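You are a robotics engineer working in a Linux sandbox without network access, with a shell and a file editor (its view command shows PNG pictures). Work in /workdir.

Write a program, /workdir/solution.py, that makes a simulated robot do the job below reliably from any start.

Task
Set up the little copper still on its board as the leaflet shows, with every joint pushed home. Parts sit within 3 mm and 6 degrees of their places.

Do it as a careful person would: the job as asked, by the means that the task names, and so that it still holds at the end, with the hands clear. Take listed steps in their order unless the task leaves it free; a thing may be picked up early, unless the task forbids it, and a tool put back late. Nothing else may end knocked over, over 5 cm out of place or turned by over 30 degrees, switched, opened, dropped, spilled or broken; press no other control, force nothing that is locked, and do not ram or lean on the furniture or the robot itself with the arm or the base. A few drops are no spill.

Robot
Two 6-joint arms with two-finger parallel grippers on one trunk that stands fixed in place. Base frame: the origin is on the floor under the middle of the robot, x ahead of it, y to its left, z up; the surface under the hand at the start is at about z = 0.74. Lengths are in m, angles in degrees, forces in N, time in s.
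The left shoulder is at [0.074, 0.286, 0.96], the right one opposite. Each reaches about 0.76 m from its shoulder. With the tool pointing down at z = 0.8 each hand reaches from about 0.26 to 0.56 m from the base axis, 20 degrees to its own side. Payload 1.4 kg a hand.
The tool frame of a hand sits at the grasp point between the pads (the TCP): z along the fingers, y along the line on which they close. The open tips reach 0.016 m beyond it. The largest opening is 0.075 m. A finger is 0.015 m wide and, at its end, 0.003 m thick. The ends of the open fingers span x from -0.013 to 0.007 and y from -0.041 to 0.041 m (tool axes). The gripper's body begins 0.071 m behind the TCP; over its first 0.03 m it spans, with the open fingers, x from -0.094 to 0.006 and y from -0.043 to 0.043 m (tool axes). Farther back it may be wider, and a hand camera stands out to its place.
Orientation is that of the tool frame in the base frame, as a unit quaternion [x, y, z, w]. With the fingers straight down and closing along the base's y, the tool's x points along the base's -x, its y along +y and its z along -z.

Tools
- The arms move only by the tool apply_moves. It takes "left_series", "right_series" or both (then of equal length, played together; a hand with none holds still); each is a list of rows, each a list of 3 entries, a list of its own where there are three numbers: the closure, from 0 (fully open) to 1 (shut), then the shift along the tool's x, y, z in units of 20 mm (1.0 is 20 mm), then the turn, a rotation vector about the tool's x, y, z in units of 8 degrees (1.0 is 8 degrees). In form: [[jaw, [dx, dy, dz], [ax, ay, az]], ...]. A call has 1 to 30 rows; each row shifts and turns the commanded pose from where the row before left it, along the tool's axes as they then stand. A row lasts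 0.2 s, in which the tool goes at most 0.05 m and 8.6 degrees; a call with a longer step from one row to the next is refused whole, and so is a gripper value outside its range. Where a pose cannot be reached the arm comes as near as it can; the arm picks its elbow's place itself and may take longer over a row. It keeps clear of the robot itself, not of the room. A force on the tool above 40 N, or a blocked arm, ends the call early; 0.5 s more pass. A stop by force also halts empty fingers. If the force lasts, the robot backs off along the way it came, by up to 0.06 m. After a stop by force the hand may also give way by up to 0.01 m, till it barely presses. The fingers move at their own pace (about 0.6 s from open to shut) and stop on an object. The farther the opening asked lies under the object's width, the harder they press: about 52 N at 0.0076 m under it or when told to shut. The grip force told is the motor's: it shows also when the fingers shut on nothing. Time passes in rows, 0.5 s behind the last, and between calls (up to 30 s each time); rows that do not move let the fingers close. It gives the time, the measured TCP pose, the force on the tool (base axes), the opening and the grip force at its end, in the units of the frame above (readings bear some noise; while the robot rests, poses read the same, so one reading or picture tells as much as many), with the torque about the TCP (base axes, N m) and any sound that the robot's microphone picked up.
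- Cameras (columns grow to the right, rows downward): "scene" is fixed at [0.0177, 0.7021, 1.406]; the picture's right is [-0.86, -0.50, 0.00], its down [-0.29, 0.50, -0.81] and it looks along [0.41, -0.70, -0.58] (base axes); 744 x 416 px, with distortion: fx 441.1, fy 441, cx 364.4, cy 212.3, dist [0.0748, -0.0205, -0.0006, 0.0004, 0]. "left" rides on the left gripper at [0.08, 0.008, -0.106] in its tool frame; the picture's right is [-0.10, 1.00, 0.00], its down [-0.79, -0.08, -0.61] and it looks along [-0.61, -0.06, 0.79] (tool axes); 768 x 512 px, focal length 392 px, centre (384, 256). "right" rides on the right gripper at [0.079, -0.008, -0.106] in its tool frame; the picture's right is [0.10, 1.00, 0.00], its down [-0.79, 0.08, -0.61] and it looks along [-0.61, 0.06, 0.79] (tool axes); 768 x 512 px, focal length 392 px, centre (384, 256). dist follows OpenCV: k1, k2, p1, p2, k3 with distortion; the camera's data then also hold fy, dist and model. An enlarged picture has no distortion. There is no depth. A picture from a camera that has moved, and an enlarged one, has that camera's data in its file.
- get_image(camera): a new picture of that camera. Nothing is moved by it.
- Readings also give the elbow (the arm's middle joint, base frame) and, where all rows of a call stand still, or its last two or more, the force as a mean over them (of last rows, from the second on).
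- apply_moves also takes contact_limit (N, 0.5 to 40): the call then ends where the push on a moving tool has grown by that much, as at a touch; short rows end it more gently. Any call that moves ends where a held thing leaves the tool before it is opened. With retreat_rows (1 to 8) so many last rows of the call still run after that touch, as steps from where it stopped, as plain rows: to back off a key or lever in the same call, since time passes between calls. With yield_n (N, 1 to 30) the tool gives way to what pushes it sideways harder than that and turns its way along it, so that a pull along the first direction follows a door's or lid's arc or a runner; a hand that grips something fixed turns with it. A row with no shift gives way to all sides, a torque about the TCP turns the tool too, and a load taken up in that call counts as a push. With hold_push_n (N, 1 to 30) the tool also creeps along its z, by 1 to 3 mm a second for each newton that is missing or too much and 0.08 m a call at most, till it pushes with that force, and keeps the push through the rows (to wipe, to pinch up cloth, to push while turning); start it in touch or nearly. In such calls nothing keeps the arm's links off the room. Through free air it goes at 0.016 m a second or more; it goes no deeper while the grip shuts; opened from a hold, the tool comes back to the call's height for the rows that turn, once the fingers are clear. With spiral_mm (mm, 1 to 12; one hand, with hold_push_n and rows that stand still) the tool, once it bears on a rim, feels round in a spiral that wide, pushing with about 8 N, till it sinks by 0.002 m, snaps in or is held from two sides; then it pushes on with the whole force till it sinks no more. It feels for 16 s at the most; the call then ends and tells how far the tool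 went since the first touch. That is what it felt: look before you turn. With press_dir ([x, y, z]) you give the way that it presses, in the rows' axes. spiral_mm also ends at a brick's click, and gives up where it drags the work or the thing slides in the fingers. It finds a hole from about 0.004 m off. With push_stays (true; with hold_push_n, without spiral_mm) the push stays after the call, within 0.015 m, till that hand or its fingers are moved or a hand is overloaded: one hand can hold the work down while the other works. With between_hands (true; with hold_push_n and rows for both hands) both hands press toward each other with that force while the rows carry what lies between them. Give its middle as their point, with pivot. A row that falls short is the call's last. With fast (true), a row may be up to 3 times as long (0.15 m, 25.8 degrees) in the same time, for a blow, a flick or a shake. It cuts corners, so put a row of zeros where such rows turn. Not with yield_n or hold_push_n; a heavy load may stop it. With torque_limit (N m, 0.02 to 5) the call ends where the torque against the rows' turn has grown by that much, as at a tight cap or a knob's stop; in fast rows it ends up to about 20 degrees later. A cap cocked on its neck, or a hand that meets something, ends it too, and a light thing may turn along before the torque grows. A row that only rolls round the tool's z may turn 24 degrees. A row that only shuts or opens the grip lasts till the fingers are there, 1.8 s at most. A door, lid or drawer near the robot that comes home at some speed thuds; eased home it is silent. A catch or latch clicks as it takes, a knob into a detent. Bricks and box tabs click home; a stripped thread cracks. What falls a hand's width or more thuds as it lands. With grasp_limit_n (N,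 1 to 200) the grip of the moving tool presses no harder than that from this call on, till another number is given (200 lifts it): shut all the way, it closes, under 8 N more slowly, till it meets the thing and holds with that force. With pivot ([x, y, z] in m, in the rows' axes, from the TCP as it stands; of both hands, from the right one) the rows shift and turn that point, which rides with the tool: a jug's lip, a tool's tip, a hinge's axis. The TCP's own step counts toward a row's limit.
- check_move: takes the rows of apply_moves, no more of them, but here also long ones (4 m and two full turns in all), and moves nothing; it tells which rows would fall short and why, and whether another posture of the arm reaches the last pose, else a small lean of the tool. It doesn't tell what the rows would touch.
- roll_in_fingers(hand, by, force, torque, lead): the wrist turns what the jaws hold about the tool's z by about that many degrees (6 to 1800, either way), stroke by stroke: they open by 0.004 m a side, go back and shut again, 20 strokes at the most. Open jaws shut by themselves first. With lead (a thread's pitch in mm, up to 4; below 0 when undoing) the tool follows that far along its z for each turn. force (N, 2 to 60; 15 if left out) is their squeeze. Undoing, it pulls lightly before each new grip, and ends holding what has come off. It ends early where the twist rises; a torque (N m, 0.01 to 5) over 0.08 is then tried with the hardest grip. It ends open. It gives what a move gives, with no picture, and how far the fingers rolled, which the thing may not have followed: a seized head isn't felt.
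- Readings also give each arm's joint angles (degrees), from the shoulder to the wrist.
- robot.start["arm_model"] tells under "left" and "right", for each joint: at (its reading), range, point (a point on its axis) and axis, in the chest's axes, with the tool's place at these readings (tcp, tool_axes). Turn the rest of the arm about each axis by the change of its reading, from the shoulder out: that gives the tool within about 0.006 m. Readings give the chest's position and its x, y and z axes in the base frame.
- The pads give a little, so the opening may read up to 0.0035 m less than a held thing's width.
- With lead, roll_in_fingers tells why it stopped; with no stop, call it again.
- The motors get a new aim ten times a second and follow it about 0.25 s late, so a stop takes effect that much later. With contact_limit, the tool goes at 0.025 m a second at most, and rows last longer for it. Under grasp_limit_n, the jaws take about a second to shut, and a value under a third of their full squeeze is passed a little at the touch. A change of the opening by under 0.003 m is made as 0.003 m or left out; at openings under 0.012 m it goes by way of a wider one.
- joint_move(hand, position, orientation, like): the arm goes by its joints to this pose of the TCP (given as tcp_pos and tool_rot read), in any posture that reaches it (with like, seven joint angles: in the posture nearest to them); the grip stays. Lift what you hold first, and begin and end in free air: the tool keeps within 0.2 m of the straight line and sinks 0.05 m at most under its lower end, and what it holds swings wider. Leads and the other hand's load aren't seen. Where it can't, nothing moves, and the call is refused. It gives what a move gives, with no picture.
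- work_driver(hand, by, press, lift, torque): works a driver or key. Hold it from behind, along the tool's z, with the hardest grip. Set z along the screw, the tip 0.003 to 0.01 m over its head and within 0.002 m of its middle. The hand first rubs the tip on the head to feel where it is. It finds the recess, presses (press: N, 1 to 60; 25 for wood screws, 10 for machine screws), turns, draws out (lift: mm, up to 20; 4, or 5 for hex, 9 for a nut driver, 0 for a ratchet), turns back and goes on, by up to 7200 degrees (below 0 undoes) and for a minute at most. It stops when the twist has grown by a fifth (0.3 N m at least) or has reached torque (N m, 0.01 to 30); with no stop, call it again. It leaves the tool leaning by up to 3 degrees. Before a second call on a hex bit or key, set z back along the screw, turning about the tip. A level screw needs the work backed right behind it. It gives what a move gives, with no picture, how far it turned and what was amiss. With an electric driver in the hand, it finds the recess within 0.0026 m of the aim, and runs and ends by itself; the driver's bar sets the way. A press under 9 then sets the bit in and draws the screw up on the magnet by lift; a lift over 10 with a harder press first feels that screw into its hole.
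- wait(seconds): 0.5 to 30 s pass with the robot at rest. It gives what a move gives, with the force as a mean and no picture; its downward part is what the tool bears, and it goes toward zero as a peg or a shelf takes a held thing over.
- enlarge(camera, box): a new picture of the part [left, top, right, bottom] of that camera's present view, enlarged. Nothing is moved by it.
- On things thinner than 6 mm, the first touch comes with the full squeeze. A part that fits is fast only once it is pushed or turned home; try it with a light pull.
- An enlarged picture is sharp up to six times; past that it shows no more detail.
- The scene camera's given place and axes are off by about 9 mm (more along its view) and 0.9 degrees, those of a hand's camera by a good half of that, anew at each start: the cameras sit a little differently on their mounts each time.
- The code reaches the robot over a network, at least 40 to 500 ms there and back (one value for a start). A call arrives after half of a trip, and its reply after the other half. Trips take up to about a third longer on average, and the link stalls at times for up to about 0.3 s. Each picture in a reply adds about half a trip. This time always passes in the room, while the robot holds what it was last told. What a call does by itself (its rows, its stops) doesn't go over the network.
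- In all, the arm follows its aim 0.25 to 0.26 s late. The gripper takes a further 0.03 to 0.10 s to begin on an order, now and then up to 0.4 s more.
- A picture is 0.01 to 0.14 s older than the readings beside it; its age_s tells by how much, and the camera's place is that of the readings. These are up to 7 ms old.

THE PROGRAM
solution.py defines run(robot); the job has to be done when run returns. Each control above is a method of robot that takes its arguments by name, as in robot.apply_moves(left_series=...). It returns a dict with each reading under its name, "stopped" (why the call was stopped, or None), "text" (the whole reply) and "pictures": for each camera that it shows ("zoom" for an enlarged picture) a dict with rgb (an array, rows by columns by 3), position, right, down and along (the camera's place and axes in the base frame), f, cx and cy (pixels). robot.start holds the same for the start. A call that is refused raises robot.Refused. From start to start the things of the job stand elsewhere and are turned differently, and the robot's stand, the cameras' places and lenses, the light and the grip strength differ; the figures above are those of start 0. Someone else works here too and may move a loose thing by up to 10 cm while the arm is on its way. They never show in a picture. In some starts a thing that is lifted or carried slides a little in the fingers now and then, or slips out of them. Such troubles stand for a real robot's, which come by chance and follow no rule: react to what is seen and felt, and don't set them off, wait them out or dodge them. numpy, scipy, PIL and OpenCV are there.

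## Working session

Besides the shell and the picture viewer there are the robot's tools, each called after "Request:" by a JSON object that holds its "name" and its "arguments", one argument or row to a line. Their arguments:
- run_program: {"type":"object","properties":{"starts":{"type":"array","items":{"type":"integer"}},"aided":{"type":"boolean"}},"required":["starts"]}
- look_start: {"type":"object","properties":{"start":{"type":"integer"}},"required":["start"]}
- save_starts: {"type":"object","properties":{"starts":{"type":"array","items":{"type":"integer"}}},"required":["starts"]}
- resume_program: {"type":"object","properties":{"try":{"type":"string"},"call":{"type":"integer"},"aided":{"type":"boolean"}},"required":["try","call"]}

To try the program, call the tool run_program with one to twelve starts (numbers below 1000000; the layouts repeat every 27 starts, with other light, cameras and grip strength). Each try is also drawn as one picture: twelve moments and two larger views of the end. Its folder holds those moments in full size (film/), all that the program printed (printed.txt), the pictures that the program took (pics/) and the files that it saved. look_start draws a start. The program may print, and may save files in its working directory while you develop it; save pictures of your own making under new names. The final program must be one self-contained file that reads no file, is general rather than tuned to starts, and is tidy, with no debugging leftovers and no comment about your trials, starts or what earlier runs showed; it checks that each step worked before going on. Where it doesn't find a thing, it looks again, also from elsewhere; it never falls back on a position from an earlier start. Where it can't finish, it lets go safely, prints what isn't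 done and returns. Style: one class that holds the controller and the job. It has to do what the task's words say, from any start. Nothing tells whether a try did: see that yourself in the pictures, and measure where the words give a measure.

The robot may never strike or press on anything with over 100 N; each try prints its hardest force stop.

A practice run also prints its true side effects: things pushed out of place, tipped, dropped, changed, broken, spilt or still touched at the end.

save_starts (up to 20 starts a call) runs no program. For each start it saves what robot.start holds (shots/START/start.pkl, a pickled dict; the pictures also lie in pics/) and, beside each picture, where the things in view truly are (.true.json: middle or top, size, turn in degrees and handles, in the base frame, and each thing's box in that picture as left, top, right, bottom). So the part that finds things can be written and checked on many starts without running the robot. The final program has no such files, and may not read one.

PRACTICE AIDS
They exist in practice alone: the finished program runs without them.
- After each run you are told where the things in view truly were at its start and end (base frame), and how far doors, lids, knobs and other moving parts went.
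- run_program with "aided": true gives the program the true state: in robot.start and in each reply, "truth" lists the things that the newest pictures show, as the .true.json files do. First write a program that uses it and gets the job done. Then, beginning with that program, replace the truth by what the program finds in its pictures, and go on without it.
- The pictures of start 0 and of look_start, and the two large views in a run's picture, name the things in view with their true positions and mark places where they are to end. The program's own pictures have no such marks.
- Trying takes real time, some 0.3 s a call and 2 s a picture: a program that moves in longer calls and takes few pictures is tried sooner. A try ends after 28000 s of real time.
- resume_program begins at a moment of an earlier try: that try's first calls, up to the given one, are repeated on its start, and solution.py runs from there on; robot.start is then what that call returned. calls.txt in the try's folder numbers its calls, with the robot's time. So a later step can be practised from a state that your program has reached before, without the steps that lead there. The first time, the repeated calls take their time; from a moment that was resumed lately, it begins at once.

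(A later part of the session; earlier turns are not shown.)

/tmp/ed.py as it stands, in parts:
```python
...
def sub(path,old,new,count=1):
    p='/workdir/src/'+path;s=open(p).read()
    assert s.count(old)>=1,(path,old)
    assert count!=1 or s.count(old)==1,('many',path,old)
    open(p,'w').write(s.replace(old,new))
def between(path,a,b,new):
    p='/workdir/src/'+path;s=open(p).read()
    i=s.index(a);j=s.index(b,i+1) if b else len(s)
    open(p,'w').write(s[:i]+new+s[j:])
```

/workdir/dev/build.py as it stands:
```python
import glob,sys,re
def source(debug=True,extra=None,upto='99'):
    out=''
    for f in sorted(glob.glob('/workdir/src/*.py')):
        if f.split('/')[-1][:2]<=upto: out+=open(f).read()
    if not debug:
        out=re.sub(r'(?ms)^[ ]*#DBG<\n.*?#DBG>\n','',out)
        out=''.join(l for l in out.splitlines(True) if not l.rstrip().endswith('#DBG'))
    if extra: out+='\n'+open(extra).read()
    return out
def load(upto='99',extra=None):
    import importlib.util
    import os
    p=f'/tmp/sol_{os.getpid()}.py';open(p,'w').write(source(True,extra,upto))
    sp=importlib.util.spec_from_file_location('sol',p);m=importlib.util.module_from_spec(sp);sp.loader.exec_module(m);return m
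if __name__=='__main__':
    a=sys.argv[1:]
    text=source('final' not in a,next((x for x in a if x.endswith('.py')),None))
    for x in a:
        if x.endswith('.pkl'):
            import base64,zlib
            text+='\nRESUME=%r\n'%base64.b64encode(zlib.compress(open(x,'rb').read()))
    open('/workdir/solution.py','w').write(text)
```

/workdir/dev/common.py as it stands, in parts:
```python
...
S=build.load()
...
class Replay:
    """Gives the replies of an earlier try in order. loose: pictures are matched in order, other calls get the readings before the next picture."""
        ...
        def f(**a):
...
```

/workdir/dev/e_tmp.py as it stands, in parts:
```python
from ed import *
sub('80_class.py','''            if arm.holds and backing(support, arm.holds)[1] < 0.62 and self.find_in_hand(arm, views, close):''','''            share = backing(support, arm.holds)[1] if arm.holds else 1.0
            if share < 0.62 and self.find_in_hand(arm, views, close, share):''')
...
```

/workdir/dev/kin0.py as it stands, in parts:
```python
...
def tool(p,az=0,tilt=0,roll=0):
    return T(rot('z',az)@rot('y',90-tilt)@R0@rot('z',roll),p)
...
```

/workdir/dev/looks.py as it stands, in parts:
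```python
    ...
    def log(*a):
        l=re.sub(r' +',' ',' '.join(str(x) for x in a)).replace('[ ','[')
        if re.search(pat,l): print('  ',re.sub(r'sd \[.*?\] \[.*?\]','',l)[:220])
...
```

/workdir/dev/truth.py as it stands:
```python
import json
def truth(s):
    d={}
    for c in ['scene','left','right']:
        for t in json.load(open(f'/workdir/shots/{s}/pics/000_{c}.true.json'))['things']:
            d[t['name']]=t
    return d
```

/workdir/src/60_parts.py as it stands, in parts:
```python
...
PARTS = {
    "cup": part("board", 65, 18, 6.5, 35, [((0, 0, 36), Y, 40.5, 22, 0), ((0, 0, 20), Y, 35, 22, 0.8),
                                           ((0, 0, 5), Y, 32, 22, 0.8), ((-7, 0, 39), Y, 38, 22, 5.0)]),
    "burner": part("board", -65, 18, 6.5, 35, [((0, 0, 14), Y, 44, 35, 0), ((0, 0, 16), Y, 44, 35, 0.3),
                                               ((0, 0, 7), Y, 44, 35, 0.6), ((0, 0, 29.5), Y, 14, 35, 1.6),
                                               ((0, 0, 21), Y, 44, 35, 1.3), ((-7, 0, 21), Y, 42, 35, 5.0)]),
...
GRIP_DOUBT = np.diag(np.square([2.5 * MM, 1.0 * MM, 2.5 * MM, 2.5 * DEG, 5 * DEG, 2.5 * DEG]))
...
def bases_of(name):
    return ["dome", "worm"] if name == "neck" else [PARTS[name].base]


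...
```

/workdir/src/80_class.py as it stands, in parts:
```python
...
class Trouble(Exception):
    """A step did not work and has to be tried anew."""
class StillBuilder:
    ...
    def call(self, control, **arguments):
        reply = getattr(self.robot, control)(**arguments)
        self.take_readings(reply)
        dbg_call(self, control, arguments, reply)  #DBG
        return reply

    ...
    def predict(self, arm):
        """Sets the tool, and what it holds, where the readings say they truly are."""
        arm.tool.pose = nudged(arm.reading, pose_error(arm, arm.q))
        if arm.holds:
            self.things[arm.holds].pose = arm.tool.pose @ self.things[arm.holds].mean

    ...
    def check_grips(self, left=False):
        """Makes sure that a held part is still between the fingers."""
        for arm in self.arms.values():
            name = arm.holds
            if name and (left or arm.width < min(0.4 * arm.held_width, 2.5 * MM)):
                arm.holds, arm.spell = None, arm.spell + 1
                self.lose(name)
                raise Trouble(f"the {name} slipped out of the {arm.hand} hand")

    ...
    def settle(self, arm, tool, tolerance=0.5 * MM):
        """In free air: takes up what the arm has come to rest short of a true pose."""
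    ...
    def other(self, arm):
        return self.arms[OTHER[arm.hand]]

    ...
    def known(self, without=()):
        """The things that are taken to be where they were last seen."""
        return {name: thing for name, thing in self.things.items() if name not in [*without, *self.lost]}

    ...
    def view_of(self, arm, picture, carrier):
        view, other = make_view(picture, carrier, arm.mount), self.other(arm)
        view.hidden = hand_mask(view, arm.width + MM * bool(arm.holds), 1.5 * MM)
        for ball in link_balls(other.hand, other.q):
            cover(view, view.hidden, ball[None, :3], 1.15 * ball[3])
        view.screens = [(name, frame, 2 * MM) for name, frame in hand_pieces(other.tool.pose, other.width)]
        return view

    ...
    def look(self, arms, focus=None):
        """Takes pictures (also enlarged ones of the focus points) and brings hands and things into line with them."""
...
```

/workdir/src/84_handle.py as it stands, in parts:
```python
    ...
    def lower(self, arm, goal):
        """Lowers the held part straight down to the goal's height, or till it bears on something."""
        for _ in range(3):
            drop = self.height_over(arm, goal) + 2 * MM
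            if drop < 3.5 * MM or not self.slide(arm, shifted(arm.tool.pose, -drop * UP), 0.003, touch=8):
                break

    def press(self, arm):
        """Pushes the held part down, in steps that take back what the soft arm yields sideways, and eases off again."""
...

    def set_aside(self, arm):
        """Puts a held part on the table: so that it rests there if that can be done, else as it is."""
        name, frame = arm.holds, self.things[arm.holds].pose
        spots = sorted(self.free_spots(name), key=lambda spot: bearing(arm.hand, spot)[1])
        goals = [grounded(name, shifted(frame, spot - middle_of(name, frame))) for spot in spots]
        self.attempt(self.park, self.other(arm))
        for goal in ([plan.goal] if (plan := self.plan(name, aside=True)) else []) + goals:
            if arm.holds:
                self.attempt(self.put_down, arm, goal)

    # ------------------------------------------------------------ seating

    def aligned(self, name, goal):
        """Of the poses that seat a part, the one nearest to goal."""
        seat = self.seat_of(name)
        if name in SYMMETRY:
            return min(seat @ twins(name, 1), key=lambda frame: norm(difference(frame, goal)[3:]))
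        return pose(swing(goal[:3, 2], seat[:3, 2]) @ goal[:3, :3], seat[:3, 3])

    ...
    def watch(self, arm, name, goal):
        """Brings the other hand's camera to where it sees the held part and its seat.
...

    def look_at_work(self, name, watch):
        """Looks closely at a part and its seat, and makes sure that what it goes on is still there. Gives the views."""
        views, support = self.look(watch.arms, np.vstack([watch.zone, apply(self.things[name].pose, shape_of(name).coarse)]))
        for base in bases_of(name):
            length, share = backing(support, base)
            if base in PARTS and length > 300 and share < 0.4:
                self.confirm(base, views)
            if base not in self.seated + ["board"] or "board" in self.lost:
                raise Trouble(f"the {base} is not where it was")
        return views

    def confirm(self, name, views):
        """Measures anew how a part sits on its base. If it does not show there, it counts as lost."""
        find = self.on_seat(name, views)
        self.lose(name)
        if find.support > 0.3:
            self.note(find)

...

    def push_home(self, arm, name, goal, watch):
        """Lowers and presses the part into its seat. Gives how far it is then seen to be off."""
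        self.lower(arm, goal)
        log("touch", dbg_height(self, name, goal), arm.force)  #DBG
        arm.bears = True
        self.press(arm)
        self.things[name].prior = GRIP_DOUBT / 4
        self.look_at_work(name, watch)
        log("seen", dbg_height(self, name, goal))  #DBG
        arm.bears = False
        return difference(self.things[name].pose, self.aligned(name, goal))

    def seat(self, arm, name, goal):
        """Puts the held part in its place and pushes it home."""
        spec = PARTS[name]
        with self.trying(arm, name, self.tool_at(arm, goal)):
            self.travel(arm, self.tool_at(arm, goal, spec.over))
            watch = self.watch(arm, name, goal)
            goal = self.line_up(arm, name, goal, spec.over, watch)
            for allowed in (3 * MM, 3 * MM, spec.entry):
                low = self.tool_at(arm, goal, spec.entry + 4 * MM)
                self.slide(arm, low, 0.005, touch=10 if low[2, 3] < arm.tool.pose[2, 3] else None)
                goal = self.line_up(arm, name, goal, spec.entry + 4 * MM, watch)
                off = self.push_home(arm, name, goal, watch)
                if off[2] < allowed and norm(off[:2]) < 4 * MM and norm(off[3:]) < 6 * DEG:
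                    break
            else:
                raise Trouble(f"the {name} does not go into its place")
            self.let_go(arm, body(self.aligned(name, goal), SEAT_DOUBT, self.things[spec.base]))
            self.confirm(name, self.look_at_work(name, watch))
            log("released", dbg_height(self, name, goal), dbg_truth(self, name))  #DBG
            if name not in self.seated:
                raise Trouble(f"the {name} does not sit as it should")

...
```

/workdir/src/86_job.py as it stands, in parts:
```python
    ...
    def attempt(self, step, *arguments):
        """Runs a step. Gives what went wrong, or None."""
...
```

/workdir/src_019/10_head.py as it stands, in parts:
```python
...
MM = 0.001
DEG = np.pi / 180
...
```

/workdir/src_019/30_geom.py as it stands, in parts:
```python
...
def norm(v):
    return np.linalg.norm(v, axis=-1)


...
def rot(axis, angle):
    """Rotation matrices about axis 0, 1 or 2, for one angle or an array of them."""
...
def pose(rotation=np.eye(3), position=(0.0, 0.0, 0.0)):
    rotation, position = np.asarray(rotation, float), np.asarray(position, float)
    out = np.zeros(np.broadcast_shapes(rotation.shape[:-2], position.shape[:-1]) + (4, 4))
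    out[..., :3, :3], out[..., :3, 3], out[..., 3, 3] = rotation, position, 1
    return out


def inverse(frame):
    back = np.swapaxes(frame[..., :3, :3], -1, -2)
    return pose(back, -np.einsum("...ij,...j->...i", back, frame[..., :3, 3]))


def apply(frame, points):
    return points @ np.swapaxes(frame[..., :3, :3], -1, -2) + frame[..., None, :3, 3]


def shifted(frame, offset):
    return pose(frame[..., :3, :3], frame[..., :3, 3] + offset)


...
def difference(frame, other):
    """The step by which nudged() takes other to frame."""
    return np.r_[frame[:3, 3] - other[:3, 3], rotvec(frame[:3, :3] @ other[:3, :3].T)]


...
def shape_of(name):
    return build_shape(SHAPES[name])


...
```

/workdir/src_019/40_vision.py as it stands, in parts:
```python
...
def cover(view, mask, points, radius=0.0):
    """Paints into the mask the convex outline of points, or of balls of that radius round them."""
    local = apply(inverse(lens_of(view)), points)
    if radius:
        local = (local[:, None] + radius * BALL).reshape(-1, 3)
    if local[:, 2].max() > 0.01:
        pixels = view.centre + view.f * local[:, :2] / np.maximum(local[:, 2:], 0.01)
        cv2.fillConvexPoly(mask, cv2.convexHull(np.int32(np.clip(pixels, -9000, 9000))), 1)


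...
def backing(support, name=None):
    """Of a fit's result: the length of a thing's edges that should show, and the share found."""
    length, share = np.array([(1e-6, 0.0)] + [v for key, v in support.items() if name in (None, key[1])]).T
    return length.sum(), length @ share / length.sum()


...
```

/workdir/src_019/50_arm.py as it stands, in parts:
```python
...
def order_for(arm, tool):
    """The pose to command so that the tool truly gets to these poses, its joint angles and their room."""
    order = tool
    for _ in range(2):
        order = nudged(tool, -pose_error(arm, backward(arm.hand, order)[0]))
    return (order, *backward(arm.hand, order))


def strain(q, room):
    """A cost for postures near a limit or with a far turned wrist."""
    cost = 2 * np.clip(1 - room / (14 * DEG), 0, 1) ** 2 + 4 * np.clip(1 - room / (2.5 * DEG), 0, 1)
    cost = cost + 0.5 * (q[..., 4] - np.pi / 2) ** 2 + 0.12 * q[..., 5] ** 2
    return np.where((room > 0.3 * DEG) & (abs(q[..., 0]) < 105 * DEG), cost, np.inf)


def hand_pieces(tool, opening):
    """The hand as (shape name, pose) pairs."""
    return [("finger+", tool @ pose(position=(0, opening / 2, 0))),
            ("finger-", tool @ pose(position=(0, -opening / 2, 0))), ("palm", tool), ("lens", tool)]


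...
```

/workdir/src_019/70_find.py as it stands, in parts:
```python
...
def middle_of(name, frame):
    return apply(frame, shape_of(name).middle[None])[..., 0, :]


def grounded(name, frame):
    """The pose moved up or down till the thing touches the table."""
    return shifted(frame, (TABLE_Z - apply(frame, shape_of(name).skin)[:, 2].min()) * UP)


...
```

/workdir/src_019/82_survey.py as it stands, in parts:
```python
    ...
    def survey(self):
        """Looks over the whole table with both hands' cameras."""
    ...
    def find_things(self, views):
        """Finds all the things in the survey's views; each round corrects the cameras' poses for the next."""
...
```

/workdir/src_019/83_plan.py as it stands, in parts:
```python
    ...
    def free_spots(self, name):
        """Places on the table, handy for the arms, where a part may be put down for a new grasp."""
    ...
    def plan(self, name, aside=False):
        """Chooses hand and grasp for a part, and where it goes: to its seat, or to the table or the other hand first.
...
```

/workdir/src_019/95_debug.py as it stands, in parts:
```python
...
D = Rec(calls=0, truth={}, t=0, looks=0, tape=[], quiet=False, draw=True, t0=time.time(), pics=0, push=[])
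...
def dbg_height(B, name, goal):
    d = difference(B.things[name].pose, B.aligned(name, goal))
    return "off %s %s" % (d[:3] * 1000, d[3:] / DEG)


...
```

```bash
cd /workdir/dev; python3 - <<'E'
from ed import *
sub('40_vision.py','''    if local[:, 2].max() > 0.01:
        pixels = view.centre + view.f * local[:, :2] / np.maximum(local[:, 2:], 0.01)
''','''    if len(local := local[local[:, 2] > 0.01]):
        pixels = view.centre + view.f * local[:, :2] / local[:, 2:]
''')
sub('80_class.py','''for name, frame in hand_pieces(other.tool.pose, other.width)]
        return view''','''for name, frame in hand_pieces(other.tool.pose, other.width) + self.bulk[:1]]
        return view''')
sub('80_class.py','''        for arm in self.arms.values():
            self.predict(arm)

    def find_in_hand''','''        for arm in self.arms.values():
            if not arm.bears:
                self.predict(arm)

    def find_in_hand''')
between('84_handle.py','''    def set_aside(self, arm):''','''    # ------------------------------------------------------------ seating''','''    def set_aside(self, arm):
        """Puts a held part on the table: so that it rests there if that can be done, else leaning as it does now."""
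        name, thing = arm.holds, self.things[arm.holds]
        goals = np.array([grounded(name, shifted(frame, spot - middle_of(name, frame))) for spot in self.free_spots(name)
                          for frame in pose(rot(2, np.arange(0, 360, 30) * DEG)) @ thing.pose])
        _, q, room = order_for(arm, goals @ inverse(thing.mean))
        handiest = np.argsort(strain(q, room) + 0.3 * norm(q - arm.q))[:24:3]
        self.attempt(self.park, self.other(arm))
        for goal in ([plan.goal] if (plan := self.plan(name, aside=True)) else []) + list(goals[handiest]):
            if arm.holds:
                self.attempt(self.put_down, arm, goal)

''')
between('84_handle.py','''    def look_at_work(self, name, watch):''','''    def confirm(self''','''    def look_closely(self, name, watch):
        return self.look(watch.arms, np.vstack([watch.zone, apply(self.things[name].pose, shape_of(name).coarse)]))

    def look_at_work(self, name, watch):
        """Looks closely at a part and its seat, and makes sure that what it goes on is still there. Gives the views."""
        views, support = self.look_closely(name, watch)
        for base in bases_of(name):
            length, share = backing(support, base)
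            if base in PARTS and length > 300 and share < 0.4:
                self.confirm(base, views)
            if base not in self.seated + ["board"] or "board" in self.lost:
                raise Trouble(f"the {base} is not where it was")
        return views

''')
between('84_handle.py','''    def push_home(self''','''    def seat(self''','''    def push_home(self, arm, name, goal, watch):
        """Lowers and presses the part into its seat, and takes the side load off. Gives how far it is then seen to be off."""
        self.lower(arm, goal)
        log("touch", dbg_height(self, name, goal), arm.force)  #DBG
        arm.bears = True
        self.press(arm)
        self.settle(arm, shifted(arm.tool.pose, difference(goal, self.things[name].pose)[:3] * (1, 1, 0)), 0.6 * MM)
        self.things[name].prior = GRIP_DOUBT / 4
        self.look_closely(name, watch)
        log("seen", dbg_height(self, name, goal))  #DBG
        off, arm.bears = difference(self.things[name].pose, self.aligned(name, goal)), False
        self.predict(arm)
        return off

''')
E
ls; cat looks.py | head -40
```

```text
T0.pkl
T1.pkl
T11.pkl
T12.pkl
T13.pkl
T15.pkl
T16.pkl
T17.pkl
T19.pkl
T2.pkl
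T3.pkl
T4.pkl
T6.pkl
T7.pkl
T8.pkl
T9.pkl
build.py
collect.py
common.py
dry.py
dump_looks.py
e_tmp.py
ed.py
grab.py
hough.py
kin0.py
l.sh
looks.py
ortho.py
plot_layouts.py
poses15.pkl
poses5.pkl
poses9.pkl
r1.py
r2.py
r_finger.py
r_show.py
r_survey.py
refine.py
rp.py
shares.py
sheet.py
show_hand.py
show_parts.py
sum.sh
surveys.py
t.py
t2.py
t_acc.py
t_arm.py
t_cover.py
t_far.py
t_finger.py
t_gp.py
t_guard.py
t_guard2.py
t_guard3.py
t_hand.py
t_ho.py
t_ho2.py
t_mem.py
t_mount.py
t_neck.py
t_plan.py
t_poses.py
t_reach.py
t_rest.py
t_scene.py
t_show.py
t_slips.py
t_st.py
t_st2.py
t_stiff.py
t_touch.py
t_why.py
tape.py
truth.py
x_guard.py
x_latch.py
"""Replays a try with its own code and hands the state before each look to the present code."""
from common import *
import importlib.util,copy,re
def old_code(run):
    sp=importlib.util.spec_from_file_location('old',f'/workdir/runs/{run}/solution.py');m=importlib.util.module_from_spec(sp);sp.loader.exec_module(m);m.D.quiet=True;m.D.draw=False;m.log=lambda *a:None;return m
def states(run,part,stop):
    f=f'/tmp/looks_{run}_{part}_{stop}.pkl'
    if not os.path.exists(f):
        O=old_code(run);R=Replay(run,stop);B=O.StillBuilder(R);st,_,R.k,_=pickle.load(open(f'/workdir/runs/{run}/state_{part}.pkl','rb'));vars(B).update(st);out=[]
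        look=O.StillBuilder.look
        def spy(self,arms,focus=None):
            out.append((R.k,[a.hand for a in arms],focus,pickle.dumps({k:v for k,v in vars(self).items() if k!='robot'})));return look(self,arms,focus)
        O.StillBuilder.look=spy
        try: B.assemble()
        except End: pass
        pickle.dump(out,open(f,'wb'))
    return pickle.load(open(f,'rb'))
def again(run,k,hands,focus,st):
    R=Replay(run);R.k=k;B=S.StillBuilder(R);vars(B).update(pickle.loads(st));return B,B.look([B.arms[h] for h in hands],focus)
if __name__=='__main__':
    run,part,first,stop=sys.argv[1],sys.argv[2],int(sys.argv[3]),int(sys.argv[4]);pat=sys.argv[5] if len(sys.argv)>5 else 'in hand|^look'
    S.D.quiet=True;S.D.draw=False
    def log(*a):
        l=re.sub(r' +',' ',' '.join(str(x) for x in a)).replace('[ ','[')
        if re.search(pat,l): print('  ',re.sub(r'sd \[.*?\] \[.*?\]','',l)[:220])
    S.log=log
    for k,*rest in states(run,part,stop):
        if k>=first:
            print(k)
            try: B,_=again(run,k,*rest)
            except End: continue
            if B.holder(): print('   ',S.dbg_truth(B,B.holder().holds))
```

```bash
cd /workdir/dev; python3 build.py; cat surveys.py r_survey.py | head -60; cat common.py; python3 looks.py 020_start35 tub 315 323 '^look'
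```

```text
"""Survey views from tapes, with the truth at the end of the survey."""
from common import *
RUNS={s:'013_start%d/'%s for s in (1,2,3,4,6,8,11,12,13,16,17,19)}
RUNS.update({0:'012_start0/',7:'012_start7/',15:'012_start15/',9:'011_start9/'})
def load(s):
    S.D.quiet=True;keep=S.log;S.log=lambda *a:None;S.D.truth={}
    B=S.StillBuilder(Replay(RUNS[s],loose=True))
    B.follow=lambda arm,q:B.call('wait');B.park=lambda arm:B.call('wait')
    views=B.survey();S.log=keep
    del B.follow,B.park
    T={n:S.standing(*t['centre'][:2],t['yaw']*S.DEG,t['foot_top_z'][0]-.74) for n,t in S.D.truth.items()}
    return B,views,T
def run(robot):
    B = StillBuilder(robot)
    B.work = lambda: dbg_find(B, B.survey())
    dbg_run(B)
import sys,json,glob,time,pickle,os; sys.path.insert(0,'/workdir/dev')
import numpy as np,cv2
import build
from truth import truth
S=build.load()
np.set_printoptions(precision=2,suppress=True,linewidth=170)
NAMES={'still board':'board','spirit burner':'burner','iron furnace':'furnace','copper boiler':'boiler','herb sieve':'sieve','copper dome':'dome','tasting cup':'cup','tub stand':'stand','cooling tub':'tub','copper worm':'worm','swan neck':'neck','thermometer':'thermometer','pipe holder':'pipe holder','thermometer holder':'block','leaflet':'leaflet'}
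def pic(f):
    d=json.load(open(f[:-4]+'.json'));d['rgb']=cv2.imread(f)[...,::-1].copy();return d
def true_poses(s):
    out={}
    for n,t in truth(s).items():
        if n in NAMES and NAMES[n] in S.SHAPES:
            out[NAMES[n]]=S.standing(*t['centre'][:2],np.radians(t['yaw']),t['foot_top_z'][0]-.74)
    return out
def tile(ims,cols,out):
    w=max(i.shape[1] for i in ims);h=max(i.shape[0] for i in ims)
    W=np.zeros((h*((len(ims)+cols-1)//cols),w*cols,3),np.uint8)
    for k,i in enumerate(ims): W[k//cols*h:k//cols*h+i.shape[0],k%cols*w:k%cols*w+i.shape[1]]=i
    cv2.imwrite(out,W)
class Fake:
    class Refused(Exception): pass
    def __init__(s,n): s.start=pickle.load(open(f'/workdir/shots/{n}/start.pkl','rb'))
class End(BaseException): pass
class Replay:
    """Gives the replies of an earlier try in order. loose: pictures are matched in order, other calls get the readings before the next picture."""
    class Refused(Exception): pass
    def __init__(s,run,stop=None,loose=False):
        s.dir=f'/workdir/runs/{run}';s.tape,start,pics=pickle.load(open(s.dir+'/tape.pkl','rb'))
        s.files=sorted(glob.glob(s.dir+'/pics/*.png'));s.k=0;s.stop=stop;s.loose=loose
        s.start=dict(start,pictures={c:dict(p,rgb=np.zeros((512,768,3),np.uint8)) for c,p in pics.items()})
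        s.files=[f for f in s.files if not f.split('/')[-1].startswith('000')]
        s.number={};n=0
        for i,t in enumerate(s.tape):
            for c in t[2]['pictures']: s.number[i,c]=n;n+=1
        assert n==len(s.files),(n,len(s.files))
    def reply(s,i):
        r=s.tape[i][2]
        return dict(r,pictures={c:dict(p,rgb=cv2.imread(s.files[s.number[i,c]])[...,::-1].copy()) for c,p in r['pictures'].items()})
    def __getattr__(s,name):
        def f(**a):
            if s.k>=len(s.tape) or (s.stop and s.k>=s.stop): raise End()
            if s.loose:
                j=next((j for j in range(s.k,len(s.tape)) if s.tape[j][0] in('get_image','enlarge')),None)
                if j is None: raise End()
                if name in('get_image','enlarge'): s.k=j+1;return s.reply(j)
                i=max([i for i in range(j) if s.tape[i][2].get('left_tcp_pos') is not None],default=None)
                return dict(s.start if i is None else s.tape[i][2],pictures={},stopped=None)
            if s.tape[s.k][0]!=name: print('DIVERGED at',s.k,name,s.tape[s.k][0]);raise End()
            s.k+=1;return s.reply(s.k-1)
        return f
def replay(run,stop=None,loose=False,draw=False):
    S.D.quiet=True;S.D.draw=draw;B=S.StillBuilder(Replay(run,stop,loose))
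    try: B.work()
    except End: pass
    except Exception:
        import traceback;traceback.print_exc()
    return B
def state(run,name):
    import sys;sys.modules.setdefault('solution',S)
    S.D.quiet=True;B=S.StillBuilder(Fake(0));st,S.D.truth,_,_=pickle.load(open(f'/workdir/runs/{run}/state_{name}.pkl','rb'));vars(B).update(st);return B
317
   look 1 ['left', 'right'] boar:917/0.80 stan:1838/0.88 furn:2660/0.82 ther:55/0.91 pipe:695/0.96 dome:248/0.83 cup:33/0.91 burn:398/0.70 boil:412/0.63 tub:4012/0.78 neck:662/0.87
    TRUE(4) tub rel [64.53  0.53] z [105. 183.] tilt 1 yaw -41.0 est [64.61  0.6 ] lean 0.6
```

```bash
cd /workdir/dev; cat > t_survey.py <<'E'
from common import *
def one(run):
    S.D.quiet=True;S.D.draw=False;S.log=lambda *a:None;S.D.truth={}
    B=S.StillBuilder(Replay(run,loose=True))
    B.follow=lambda arm,q:B.call('wait');B.park=lambda arm:B.call('wait')
    views=B.survey();t=time.time();B.find_things(views)
    err={n:np.hypot(*(S.middle_of(n,B.things[n].pose)[:2]-S.D.truth[n]['centre'][:2]))*1000 for n in B.things if n in S.D.truth}
    print(run,'%.0fs'%(time.time()-t),'missing',[n for n in [*S.PARTS,*S.FIXTURES] if n not in B.known()],'worst',max(err,key=err.get,default=None),round(max(err.values(),default=0),1),[(n,(f[:2,3]*1000).round().tolist()) for n,f in B.bulk],flush=True)
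for r in sys.argv[1:]: one(r)
E
(python3 t_survey.py 020_start{6,15,18,11,16} & python3 t_survey.py 020_start{29,35,39,44,46}; wait); for s in 6 15 18 11 16 29 35 39 44 46; do echo $s $(grep -E "missing|platform|bulk" ../runs/020_start$s/log.txt | cut -d']' -f2- | tr '\n' ' ' | sed -E 's/ +/ /g'); done
```

```text
020_start29 26s missing [] worst burner 7.1 [('platform', [-2.0, 0.0]), ('leaflet', [704.0, 8.0]), ('bottles', [736.0, -656.0])]
020_start6 26s missing [] worst dome 7.5 [('platform', [0.0, 0.0]), ('leaflet', [796.0, 192.0]), ('bottles', [832.0, -456.0])]
020_start35 24s missing [] worst cup 3.4 [('platform', [2.0, 0.0]), ('leaflet', [716.0, -48.0]), ('bottles', [732.0, -612.0])]
020_start15 24s missing [] worst neck 5.7 [('platform', [2.0, 0.0]), ('leaflet', [780.0, 152.0]), ('bottles', [832.0, -556.0])]
020_start39 28s missing [] worst burner 16.5 [('platform', [4.0, 0.0]), ('leaflet', [784.0, 76.0]), ('bottles', [820.0, -572.0])]
020_start18 29s missing [] worst thermometer 23.3 [('platform', [8.0, 0.0]), ('leaflet', [768.0, -48.0]), ('bottles', [800.0, -648.0])]
020_start44 23s missing [] worst worm 10.2 [('platform', [0.0, 0.0]), ('leaflet', [688.0, -240.0]), ('bottles', [712.0, -764.0])]
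020_start11 25s missing [] worst block 3.6 [('platform', [-2.0, 0.0]), ('leaflet', [724.0, -180.0]), ('bottles', [776.0, -712.0])]
020_start46 27s missing [] worst neck 11.3 [('platform', [8.0, 0.0]), ('leaflet', [712.0, 4.0]), ('bottles', [788.0, -660.0])]
020_start16 26s missing [] worst sieve 3.8 [('platform', [0.0, 0.0]), ('leaflet', [852.0, 4.0]), ('bottles', [872.0, -612.0])]
6 platform [0. 0.] 0.5 bulk leaflet 0.52 [0.8 0.19] -96 bulk bottles 0.40 [ 0.83 -0.46] 0 missing [] lost set()
15 platform [2. 0.] 0.5 bulk leaflet 0.52 [0.78 0.15] -90 bulk bottles 0.38 [ 0.83 -0.56] 0 missing [] lost set()
18 platform [8. 0.] 1.5 bulk leaflet 0.55 [ 0.77 -0.05] -92 bulk bottles 0.35 [ 0.8 -0.65] 0 missing [] lost set()
11 platform [-2. 0.] 0.0 bulk leaflet 0.53 [ 0.72 -0.18] -94 bulk bottles 0.36 [ 0.78 -0.71] 0 missing [] lost set()
16 platform [0. 0.] -0.5 bulk leaflet 0.51 [0.85 0. ] -96 bulk bottles 0.36 [ 0.87 -0.61] 0 missing [] lost set()
29 platform [-2. 0.] 1.0 bulk leaflet 0.56 [0.7 0.01] -88 bulk bottles 0.37 [ 0.74 -0.66] 0 missing [] lost set()
35 platform [2. 0.] 0.0 bulk leaflet 0.57 [ 0.72 -0.05] -88 bulk bottles 0.39 [ 0.73 -0.61] 0 missing [] lost set()
39 platform [4. 0.] -1.5 bulk leaflet 0.54 [0.78 0.08] -94 bulk bottles 0.40 [ 0.82 -0.57] 0 missing [] lost set()
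44 platform [0. 0.] -1.0 bulk leaflet 0.53 [ 0.69 -0.24] -90 bulk bottles 0.30 [ 0.71 -0.76] 0 missing [] lost set()
46 platform [8. 0.] 0.5 bulk leaflet 0.58 [0.71 0. ] -90 bulk bottles 0.37 [ 0.79 -0.66] 0 missing [] lost set()
```

Request:
{"name": "run_program", "arguments": {
  "starts": [27,28,30,31,32,33,34,36,37,40],
  "aided": true
}}

```text
start 27: the program ran to its end; ended at 1002 s after 729 calls; force stops 0; side effects: none; picture: runs/021_start27/film.png
truly, at the start (base frame, m): still board middle [0.425, -0.042, 0.754], turned -87.0 degrees; spirit burner middle [0.577, 0.074, 0.758], turned -38.0 degrees; iron furnace middle [0.294, 0.209, 0.766], turned -163.0 degrees; copper boiler middle [0.435, 0.174, 0.778], turned -177.0 degrees; herb sieve middle [0.497, 0.418, 0.756], turned -96.0 degrees; copper dome middle [0.308, 0.345, 0.77], turned 59.0 degrees; tasting cup middle [0.428, -0.507, 0.761], turned 16.0 degrees; tub stand middle [0.352, -0.28, 0.772], turned 95.0 degrees; cooling tub middle [0.531, -0.263, 0.778], turned 37.0 degrees; copper worm middle [0.682, -0.386, 0.781], turned -95.0 degrees; swan neck middle [0.428, -0.369, 0.782], turned 178.0 degrees; thermometer middle [0.274, -0.452, 0.752], turned 17.0 degrees; pipe holder middle [0.429, -0.369, 0.759], turned 178.0 degrees; thermometer holder middle [0.33, -0.475, 0.749], turned -90.0 degrees
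truly, at the end (base frame, m): still board middle [0.425, -0.042, 0.754], turned -87.0 degrees; spirit burner middle [0.422, 0.024, 0.775], turned -49.0 degrees; iron furnace middle [0.421, 0.023, 0.784], turned 176.0 degrees; copper boiler middle [0.421, 0.024, 0.838], turned 164.0 degrees; copper dome middle [0.422, 0.023, 0.898], turned 9.0 degrees; tasting cup middle [0.428, -0.107, 0.779], turned 71.0 degrees; tub stand middle [0.429, -0.106, 0.79], turned 93.0 degrees; cooling tub middle [0.428, -0.106, 0.852], turned 56.0 degrees; copper worm middle [0.428, -0.107, 0.867], turned -57.0 degrees; swan neck middle [0.425, -0.042, 0.932], turned -87.0 degrees; thermometer middle [0.424, 0.001, 0.968], turned 119.0 degrees; thermometer holder middle [0.33, -0.475, 0.749], turned -90.0 degrees; pipe holder middle [0.429, -0.369, 0.759], turned 178.0 degrees
The still is set up.

start 28: the program ran to its end; ended at 1178 s after 835 calls; force stops 0; side effects: none; picture: runs/021_start28/film.png
truly, at the start (base frame, m): still board middle [0.342, -0.17, 0.754], turned -160.0 degrees; spirit burner middle [0.31, 0.025, 0.758], turned -140.0 degrees; iron furnace middle [0.397, 0.144, 0.766], turned 142.0 degrees; copper boiler middle [0.56, 0.101, 0.778], turned 169.0 degrees; herb sieve middle [0.43, 0.359, 0.756], turned -110.0 degrees; copper dome middle [0.263, 0.286, 0.77], turned 156.0 degrees; tasting cup middle [0.509, -0.457, 0.761], turned -114.0 degrees; tub stand middle [0.369, -0.571, 0.772], turned -7.0 degrees; cooling tub middle [0.561, -0.038, 0.778], turned 158.0 degrees; copper worm middle [0.555, -0.186, 0.781], turned 70.0 degrees; swan neck middle [0.335, -0.386, 0.782], turned 169.0 degrees; thermometer middle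 [0.548, -0.539, 0.752], turned -169.0 degrees; pipe holder middle [0.336, -0.386, 0.759], turned 169.0 degrees; thermometer holder middle [0.33, -0.475, 0.749], turned -90.0 degrees
truly, at the end (base frame, m): still board middle [0.342, -0.17, 0.754], turned -160.0 degrees; spirit burner middle [0.403, -0.148, 0.775], turned -166.0 degrees; iron furnace middle [0.403, -0.147, 0.784], turned 119.0 degrees; copper boiler middle [0.404, -0.147, 0.838], turned 136.0 degrees; copper dome middle [0.403, -0.147, 0.898], turned 105.0 degrees; tasting cup middle [0.282, -0.193, 0.779], turned -69.0 degrees; tub stand middle [0.282, -0.193, 0.79], turned 20.0 degrees; cooling tub middle [0.281, -0.193, 0.852], turned 158.0 degrees; copper worm middle [0.282, -0.193, 0.867], turned 87.0 degrees; swan neck middle [0.342, -0.17, 0.932], turned -159.0 degrees; thermometer middle [0.383, -0.155, 0.968], turned -120.0 degrees; thermometer holder middle [0.33, -0.475, 0.749], turned -90.0 degrees; pipe holder middle [0.336, -0.386, 0.759], turned 169.0 degrees
The still is set up.
advance the dome has slid in the fingers; advance the dome has slid in the fingers

start 30: the program ran to its end; ended at 1222 s after 829 calls; force stops 0; side effects: none; picture: runs/021_start30/film.png
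truly, at the start (base frame, m): still board middle [0.456, -0.073, 0.754], turned -95.0 degrees; spirit burner middle [0.293, 0.051, 0.758], turned -105.0 degrees; iron furnace middle [0.392, 0.176, 0.766], turned -16.0 degrees; copper boiler middle [0.542, 0.174, 0.778], turned -112.0 degrees; herb sieve middle [0.318, 0.371, 0.756], turned -45.0 degrees; copper dome middle [0.586, 0.025, 0.77], turned -74.0 degrees; tasting cup middle [0.332, -0.234, 0.761], turned -103.0 degrees; tub stand middle [0.48, -0.261, 0.772], turned 12.0 degrees; cooling tub middle [0.591, -0.116, 0.778], turned -93.0 degrees; copper worm middle [0.667, -0.473, 0.781], turned -22.0 degrees; swan neck middle [0.436, -0.396, 0.782], turned -172.0 degrees; thermometer middle [0.338, -0.316, 0.752], turned 32.0 degrees; pipe holder middle [0.436, -0.396, 0.759], turned -172.0 degrees; thermometer holder middle [0.38, -0.475, 0.749], turned -90.0 degrees
truly, at the end (base frame, m): still board middle [0.456, -0.073, 0.754], turned -95.0 degrees; spirit burner middle [0.462, -0.008, 0.775], turned -123.0 degrees; iron furnace middle [0.462, -0.007, 0.784], turned -31.0 degrees; copper boiler middle [0.462, -0.008, 0.838], turned -131.0 degrees; copper dome middle [0.463, -0.008, 0.898], turned -80.0 degrees; tasting cup middle [0.45, -0.137, 0.779], turned -96.0 degrees; tub stand middle [0.45, -0.137, 0.79], turned 85.0 degrees; cooling tub middle [0.45, -0.138, 0.852], turned -94.0 degrees; copper worm middle [0.449, -0.138, 0.867], turned 13.0 degrees; swan neck middle [0.456, -0.074, 0.932], turned -96.0 degrees; thermometer middle [0.46, -0.03, 0.968], turned 63.0 degrees; thermometer holder middle [0.38, -0.475, 0.749], turned -90.0 degrees; pipe holder middle [0.436, -0.396, 0.759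], turned -172.0 degrees
The still is set up.
advance the neck slipped out of the right hand

start 31: the program ran to its end; ended at 1430 s after 911 calls; force stops 0; side effects: none; picture: runs/021_start31/film.png
truly, at the start (base frame, m): still board middle [0.417, -0.097, 0.754], turned 95.0 degrees; spirit burner middle [0.552, -0.015, 0.758], turned 89.0 degrees; iron furnace middle [0.478, 0.136, 0.766], turned -73.0 degrees; copper boiler middle [0.474, 0.293, 0.778], turned 70.0 degrees; herb sieve middle [0.403, 0.448, 0.756], turned -143.0 degrees; copper dome middle [0.333, 0.236, 0.77], turned -33.0 degrees; tasting cup middle [0.509, -0.297, 0.761], turned -126.0 degrees; tub stand middle [0.633, -0.308, 0.772], turned -19.0 degrees; cooling tub middle [0.459, -0.573, 0.778], turned 141.0 degrees; copper worm middle [0.349, -0.28, 0.781], turned -165.0 degrees; swan neck middle [0.513, -0.412, 0.782], turned -168.0 degrees; thermometer middle [0.276, -0.44, 0.752], turned 66.0 degrees; thermometer holder middle [0.38, -0.475, 0.749], turned -90.0 degrees; pipe holder middle [0.514, -0.412, 0.759], turned -168.0 degrees
truly, at the end (base frame, m): still board middle [0.417, -0.097, 0.754], turned 95.0 degrees; spirit burner middle [0.423, -0.161, 0.775], turned 80.0 degrees; iron furnace middle [0.423, -0.162, 0.784], turned -112.0 degrees; copper boiler middle [0.424, -0.162, 0.838], turned 16.0 degrees; copper dome middle [0.423, -0.162, 0.898], turned -22.0 degrees; tasting cup middle [0.412, -0.032, 0.779], turned -83.0 degrees; tub stand middle [0.412, -0.031, 0.79], turned 95.0 degrees; cooling tub middle [0.412, -0.031, 0.852], turned -145.0 degrees; copper worm middle [0.412, -0.032, 0.867], turned -134.0 degrees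; swan neck middle [0.418, -0.096, 0.932], turned 95.0 degrees; thermometer middle [0.421, -0.14, 0.968], turned 149.0 degrees; thermometer holder middle [0.38, -0.475, 0.749], turned -90.0 degrees
The still is set up.
advance the burner slipped out of the right hand; advance the furnace slipped out of the left hand; advance the dome slipped out of the right hand; advance the right arm met something on its way

start 32: the program ran to its end; ended at 1971 s after 917 calls; force stops 0; side effects: none; picture: runs/021_start32/film.png
truly, at the start (base frame, m): still board middle [0.43, -0.038, 0.754], turned -75.0 degrees; spirit burner middle [0.216, -0.014, 0.758], turned -88.0 degrees; iron furnace middle [0.297, 0.289, 0.766], turned 166.0 degrees; copper boiler middle [0.417, 0.506, 0.778], turned -78.0 degrees; herb sieve middle [0.399, 0.179, 0.756], turned 20.0 degrees; copper dome middle [0.435, 0.329, 0.77], turned 55.0 degrees; tasting cup middle [0.374, -0.519, 0.761], turned 75.0 degrees; tub stand middle [0.238, -0.297, 0.772], turned -97.0 degrees; cooling tub middle [0.404, -0.244, 0.778], turned 101.0 degrees; copper worm middle [0.292, -0.488, 0.781], turned 160.0 degrees; swan neck middle [0.44, -0.373, 0.782], turned 162.0 degrees; thermometer middle [0.205, -0.197, 0.752], turned 62.0 degrees; thermometer holder middle [0.28, -0.425, 0.749], turned -90.0 degrees; pipe holder middle [0.441, -0.373, 0.759], turned 162.0 degrees
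truly, at the end (base frame, m): still board middle [0.43, -0.038, 0.754], turned -75.0 degrees; iron furnace middle [0.413, 0.025, 0.784], turned 135.0 degrees; copper boiler middle [0.414, 0.025, 0.838], turned -149.0 degrees; copper dome middle [0.413, 0.025, 0.898], turned 10.0 degrees; tub stand middle [0.447, -0.1, 0.79], turned -75.0 degrees; cooling tub middle [0.447, -0.1, 0.852], turned 120.0 degrees; copper worm middle [0.447, -0.1, 0.867], turned -133.0 degrees; swan neck middle [0.43, -0.038, 0.932], turned -75.0 degrees; thermometer middle [0.157, -0.251, 0.752], turned -138.0 degrees; thermometer holder middle [0.28, -0.425, 0.749], turned -90.0 degrees; pipe holder middle [0.441, -0.373, 0.759], turned 162.0 degrees
Not done: thermometer not in place (no grasp takes the thermometer to its place).
advance the burner slipped out of the left hand; advance the thermometer is not where it was; advance no grasp takes the thermometer to its place; advance no grasp takes the thermometer to its place; advance no grasp takes the thermometer to its place; advance no grasp takes the thermometer to its place; advance no grasp takes the thermometer to its place; advance no grasp takes the thermometer to its place; advance no grasp takes the thermometer to its place; build no grasp takes the thermometer to its place

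start 33: the program ran to its end; ended at 1284 s after 915 calls; force stops 0; side effects: none; picture: runs/021_start33/film.png
truly, at the start (base frame, m): still board middle [0.397, 0.16, 0.754], turned -172.0 degrees; spirit burner middle [0.512, 0.47, 0.758], turned 137.0 degrees; iron furnace middle [0.337, 0.345, 0.766], turned 0.0 degrees; copper boiler middle [0.533, 0.334, 0.778], turned -81.0 degrees; herb sieve middle [0.61, 0.517, 0.756], turned 75.0 degrees; copper dome middle [0.483, 0.586, 0.77], turned -57.0 degrees; tasting cup middle [0.507, -0.362, 0.761], turned -134.0 degrees; tub stand middle [0.613, 0.069, 0.772], turned -50.0 degrees; cooling tub middle [0.551, -0.059, 0.778], turned -87.0 degrees; copper worm middle [0.322, -0.175, 0.781], turned -55.0 degrees; swan neck middle [0.494, -0.182, 0.782], turned 175.0 degrees; thermometer middle [0.741, -0.068, 0.752], turned -163.0 degrees; thermometer holder middle [0.38, -0.275, 0.749], turned -90.0 degrees; pipe holder middle [0.494, -0.182, 0.759], turned 175.0 degrees
truly, at the end (base frame, m): still board middle [0.397, 0.16, 0.754], turned -172.0 degrees; spirit burner middle [0.462, 0.169, 0.775], turned 94.0 degrees; iron furnace middle [0.461, 0.169, 0.784], turned -28.0 degrees; copper boiler middle [0.462, 0.169, 0.838], turned -103.0 degrees; copper dome middle [0.462, 0.169, 0.898], turned -109.0 degrees; tasting cup middle [0.333, 0.152, 0.779], turned -67.0 degrees; tub stand middle [0.333, 0.151, 0.79], turned 8.0 degrees; cooling tub middle [0.333, 0.152, 0.852], turned -54.0 degrees; copper worm middle [0.333, 0.152, 0.867], turned -16.0 degrees; swan neck middle [0.397, 0.161, 0.932], turned -172.0 degrees; thermometer middle [0.439, 0.167, 0.968], turned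 152.0 degrees
The still is set up.
advance the stand is not where it was; advance the right hand did not get to its place; advance the fingers did not close on the thermometer as they should; advance the thermometer is not where it was

start 34: the program ran to its end; ended at 1129 s after 724 calls; force stops 0; side effects: none; picture: runs/021_start34/film.png
truly, at the start (base frame, m): still board middle [0.344, -0.04, 0.754], turned -95.0 degrees; spirit burner middle [0.532, -0.018, 0.758], turned -44.0 degrees; iron furnace middle [0.499, -0.156, 0.766], turned 71.0 degrees; copper boiler middle [0.364, 0.19, 0.778], turned -6.0 degrees; herb sieve middle [0.217, 0.4, 0.756], turned -89.0 degrees; copper dome middle [0.554, 0.169, 0.77], turned -17.0 degrees; tasting cup middle [0.34, -0.572, 0.761], turned -62.0 degrees; tub stand middle [0.289, -0.254, 0.772], turned 71.0 degrees; cooling tub middle [0.494, -0.285, 0.778], turned 17.0 degrees; copper worm middle [0.444, -0.461, 0.781], turned -127.0 degrees; swan neck middle [0.291, -0.382, 0.782], turned 170.0 degrees; thermometer middle [0.194, -0.479, 0.752], turned 96.0 degrees; pipe holder middle [0.292, -0.382, 0.759], turned 170.0 degrees; thermometer holder middle [0.28, -0.475, 0.749], turned -90.0 degrees
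truly, at the end (base frame, m): still board middle [0.344, -0.04, 0.754], turned -95.0 degrees; spirit burner middle [0.35, 0.025, 0.775], turned -29.0 degrees; iron furnace middle [0.35, 0.024, 0.784], turned 108.0 degrees; copper boiler middle [0.351, 0.025, 0.838], turned -33.0 degrees; copper dome middle [0.35, 0.025, 0.898], turned -41.0 degrees; tasting cup middle [0.339, -0.105, 0.779], turned 18.0 degrees; tub stand middle [0.339, -0.105, 0.79], turned 85.0 degrees; cooling tub middle [0.339, -0.105, 0.852], turned 41.0 degrees; copper worm middle [0.339, -0.105, 0.867], turned -66.0 degrees; swan neck middle [0.344, -0.04, 0.932], turned -95.0 degrees; thermometer middle [0.348, 0.004, 0.968], turned 81.0 degrees; thermometer holder middle [0.28, -0.475, 0.749], turned -90.0 degrees; pipe holder middle [0.292, -0.382, 0.759], turned 170.0 degrees
The still is set up.

start 36: the program ran to its end; ended at 1175 s after 809 calls; force stops 0; side effects: none; picture: runs/021_start36/film.png
truly, at the start (base frame, m): still board middle [0.471, 0.024, 0.754], turned 93.0 degrees; spirit burner middle [0.374, 0.258, 0.758], turned -58.0 degrees; iron furnace middle [0.293, 0.142, 0.766], turned 149.0 degrees; copper boiler middle [0.57, 0.45, 0.778], turned 121.0 degrees; herb sieve middle [0.383, 0.46, 0.756], turned 177.0 degrees; copper dome middle [0.417, 0.354, 0.77], turned 118.0 degrees; tasting cup middle [0.469, -0.523, 0.761], turned -150.0 degrees; tub stand middle [0.274, -0.535, 0.772], turned 79.0 degrees; cooling tub middle [0.53, -0.214, 0.778], turned -118.0 degrees; copper worm middle [0.487, -0.342, 0.781], turned 115.0 degrees; swan neck middle [0.311, -0.329, 0.782], turned 152.0 degrees; thermometer middle [0.397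, -0.446, 0.752], turned -57.0 degrees; pipe holder middle [0.311, -0.329, 0.759], turned 152.0 degrees; thermometer holder middle [0.33, -0.425, 0.749], turned -90.0 degrees; leaflet middle [0.721, 0.048, 0.873], turned -87.0 degrees
truly, at the end (base frame, m): still board middle [0.471, 0.024, 0.754], turned 93.0 degrees; spirit burner middle [0.474, -0.041, 0.775], turned -92.0 degrees; iron furnace middle [0.474, -0.042, 0.784], turned 115.0 degrees; copper boiler middle [0.474, -0.041, 0.838], turned 69.0 degrees; copper dome middle [0.474, -0.04, 0.898], turned 68.0 degrees; tasting cup middle [0.467, 0.089, 0.779], turned -79.0 degrees; tub stand middle [0.468, 0.09, 0.79], turned -88.0 degrees; cooling tub middle [0.467, 0.089, 0.852], turned -95.0 degrees; copper worm middle [0.467, 0.089, 0.867], turned 169.0 degrees; swan neck middle [0.471, 0.025, 0.932], turned 93.0 degrees; thermometer middle [0.473, -0.019, 0.968], turned 4.0 degrees; thermometer holder middle [0.33, -0.425, 0.749], turned -90.0 degrees; pipe holder middle [0.311, -0.329, 0.759], turned 152.0 degrees
The still is set up.

start 37: the program ran to its end; ended at 1267 s after 747 calls; force stops 0; side effects: none; picture: runs/021_start37/film.png
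truly, at the start (base frame, m): still board middle [0.337, -0.113, 0.754], turned 72.0 degrees; spirit burner middle [0.499, 0.052, 0.758], turned 32.0 degrees; iron furnace middle [0.422, 0.186, 0.766], turned 155.0 degrees; copper boiler middle [0.621, 0.184, 0.778], turned -83.0 degrees; herb sieve middle [0.286, 0.177, 0.756], turned -112.0 degrees; copper dome middle [0.554, 0.293, 0.77], turned 89.0 degrees; tasting cup middle [0.552, -0.387, 0.761], turned -164.0 degrees; tub stand middle [0.609, -0.609, 0.772], turned -66.0 degrees; cooling tub middle [0.505, -0.21, 0.778], turned -166.0 degrees; copper worm middle [0.225, -0.468, 0.781], turned 101.0 degrees; swan neck middle [0.321, -0.344, 0.782], turned -150.0 degrees; thermometer middle [0.395, -0.583, 0.752], turned 86.0 degrees; pipe holder middle [0.322, -0.343, 0.759], turned -150.0 degrees; thermometer holder middle [0.33, -0.525, 0.749], turned -90.0 degrees
truly, at the end (base frame, m): still board middle [0.338, -0.113, 0.754], turned 72.0 degrees; spirit burner middle [0.318, -0.175, 0.775], turned -3.0 degrees; iron furnace middle [0.317, -0.175, 0.784], turned 111.0 degrees; copper boiler middle [0.317, -0.174, 0.838], turned -139.0 degrees; copper dome middle [0.316, -0.175, 0.898], turned 31.0 degrees; tasting cup middle [0.359, -0.051, 0.779], turned -114.0 degrees; tub stand middle [0.358, -0.051, 0.79], turned 72.0 degrees; cooling tub middle [0.358, -0.051, 0.852], turned -141.0 degrees; copper worm middle [0.358, -0.051, 0.867], turned -170.0 degrees; swan neck middle [0.337, -0.112, 0.932], turned 71.0 degrees; thermometer middle [0.324, -0.154, 0.968], turned 155.0 degrees; thermometer holder middle [0.33, -0.525, 0.749], turned -90.0 degrees; pipe holder middle [0.322, -0.343,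 0.759], turned -150.0 degrees
The still is set up.

start 40: the program ran to its end; ended at 1077 s after 743 calls; force stops 0; side effects: none; picture: runs/021_start40/film.png
truly, at the start (base frame, m): still board middle [0.411, 0.003, 0.754], turned -152.0 degrees; spirit burner middle [0.348, 0.193, 0.758], turned 35.0 degrees; iron furnace middle [0.335, 0.308, 0.766], turned -8.0 degrees; copper boiler middle [0.544, 0.224, 0.778], turned -97.0 degrees; herb sieve middle [0.502, 0.527, 0.756], turned 55.0 degrees; copper dome middle [0.518, 0.362, 0.77], turned 37.0 degrees; tasting cup middle [0.65, -0.312, 0.761], turned -7.0 degrees; tub stand middle [0.545, -0.183, 0.772], turned 13.0 degrees; cooling tub middle [0.452, -0.493, 0.778], turned 159.0 degrees; copper worm middle [0.304, -0.213, 0.781], turned -50.0 degrees; swan neck middle [0.449, -0.279, 0.782], turned -171.0 degrees; thermometer middle [0.391, -0.164, 0.752], turned 116.0 degrees; pipe holder middle [0.45, -0.279, 0.759], turned -171.0 degrees; thermometer holder middle [0.38, -0.375, 0.749], turned -90.0 degrees; leaflet middle [0.747, 0.052, 0.873], turned -96.0 degrees
truly, at the end (base frame, m): still board middle [0.412, 0.003, 0.754], turned -152.0 degrees; spirit burner middle [0.468, 0.034, 0.775], turned 21.0 degrees; iron furnace middle [0.469, 0.034, 0.784], turned -45.0 degrees; copper boiler middle [0.469, 0.034, 0.838], turned -117.0 degrees; copper dome middle [0.469, 0.034, 0.898], turned -2.0 degrees; tasting cup middle [0.354, -0.029, 0.779], turned 44.0 degrees; tub stand middle [0.355, -0.028, 0.79], turned 28.0 degrees; cooling tub middle [0.355, -0.028, 0.852], turned -128.0 degrees; copper worm middle [0.355, -0.027, 0.867], turned -23.0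 degrees; swan neck middle [0.411, 0.003, 0.932], turned -151.0 degrees; thermometer middle [0.449, 0.024, 0.968], turned 132.0 degrees; thermometer holder middle [0.38, -0.375, 0.749], turned -90.0 degrees
The still is set up.
```

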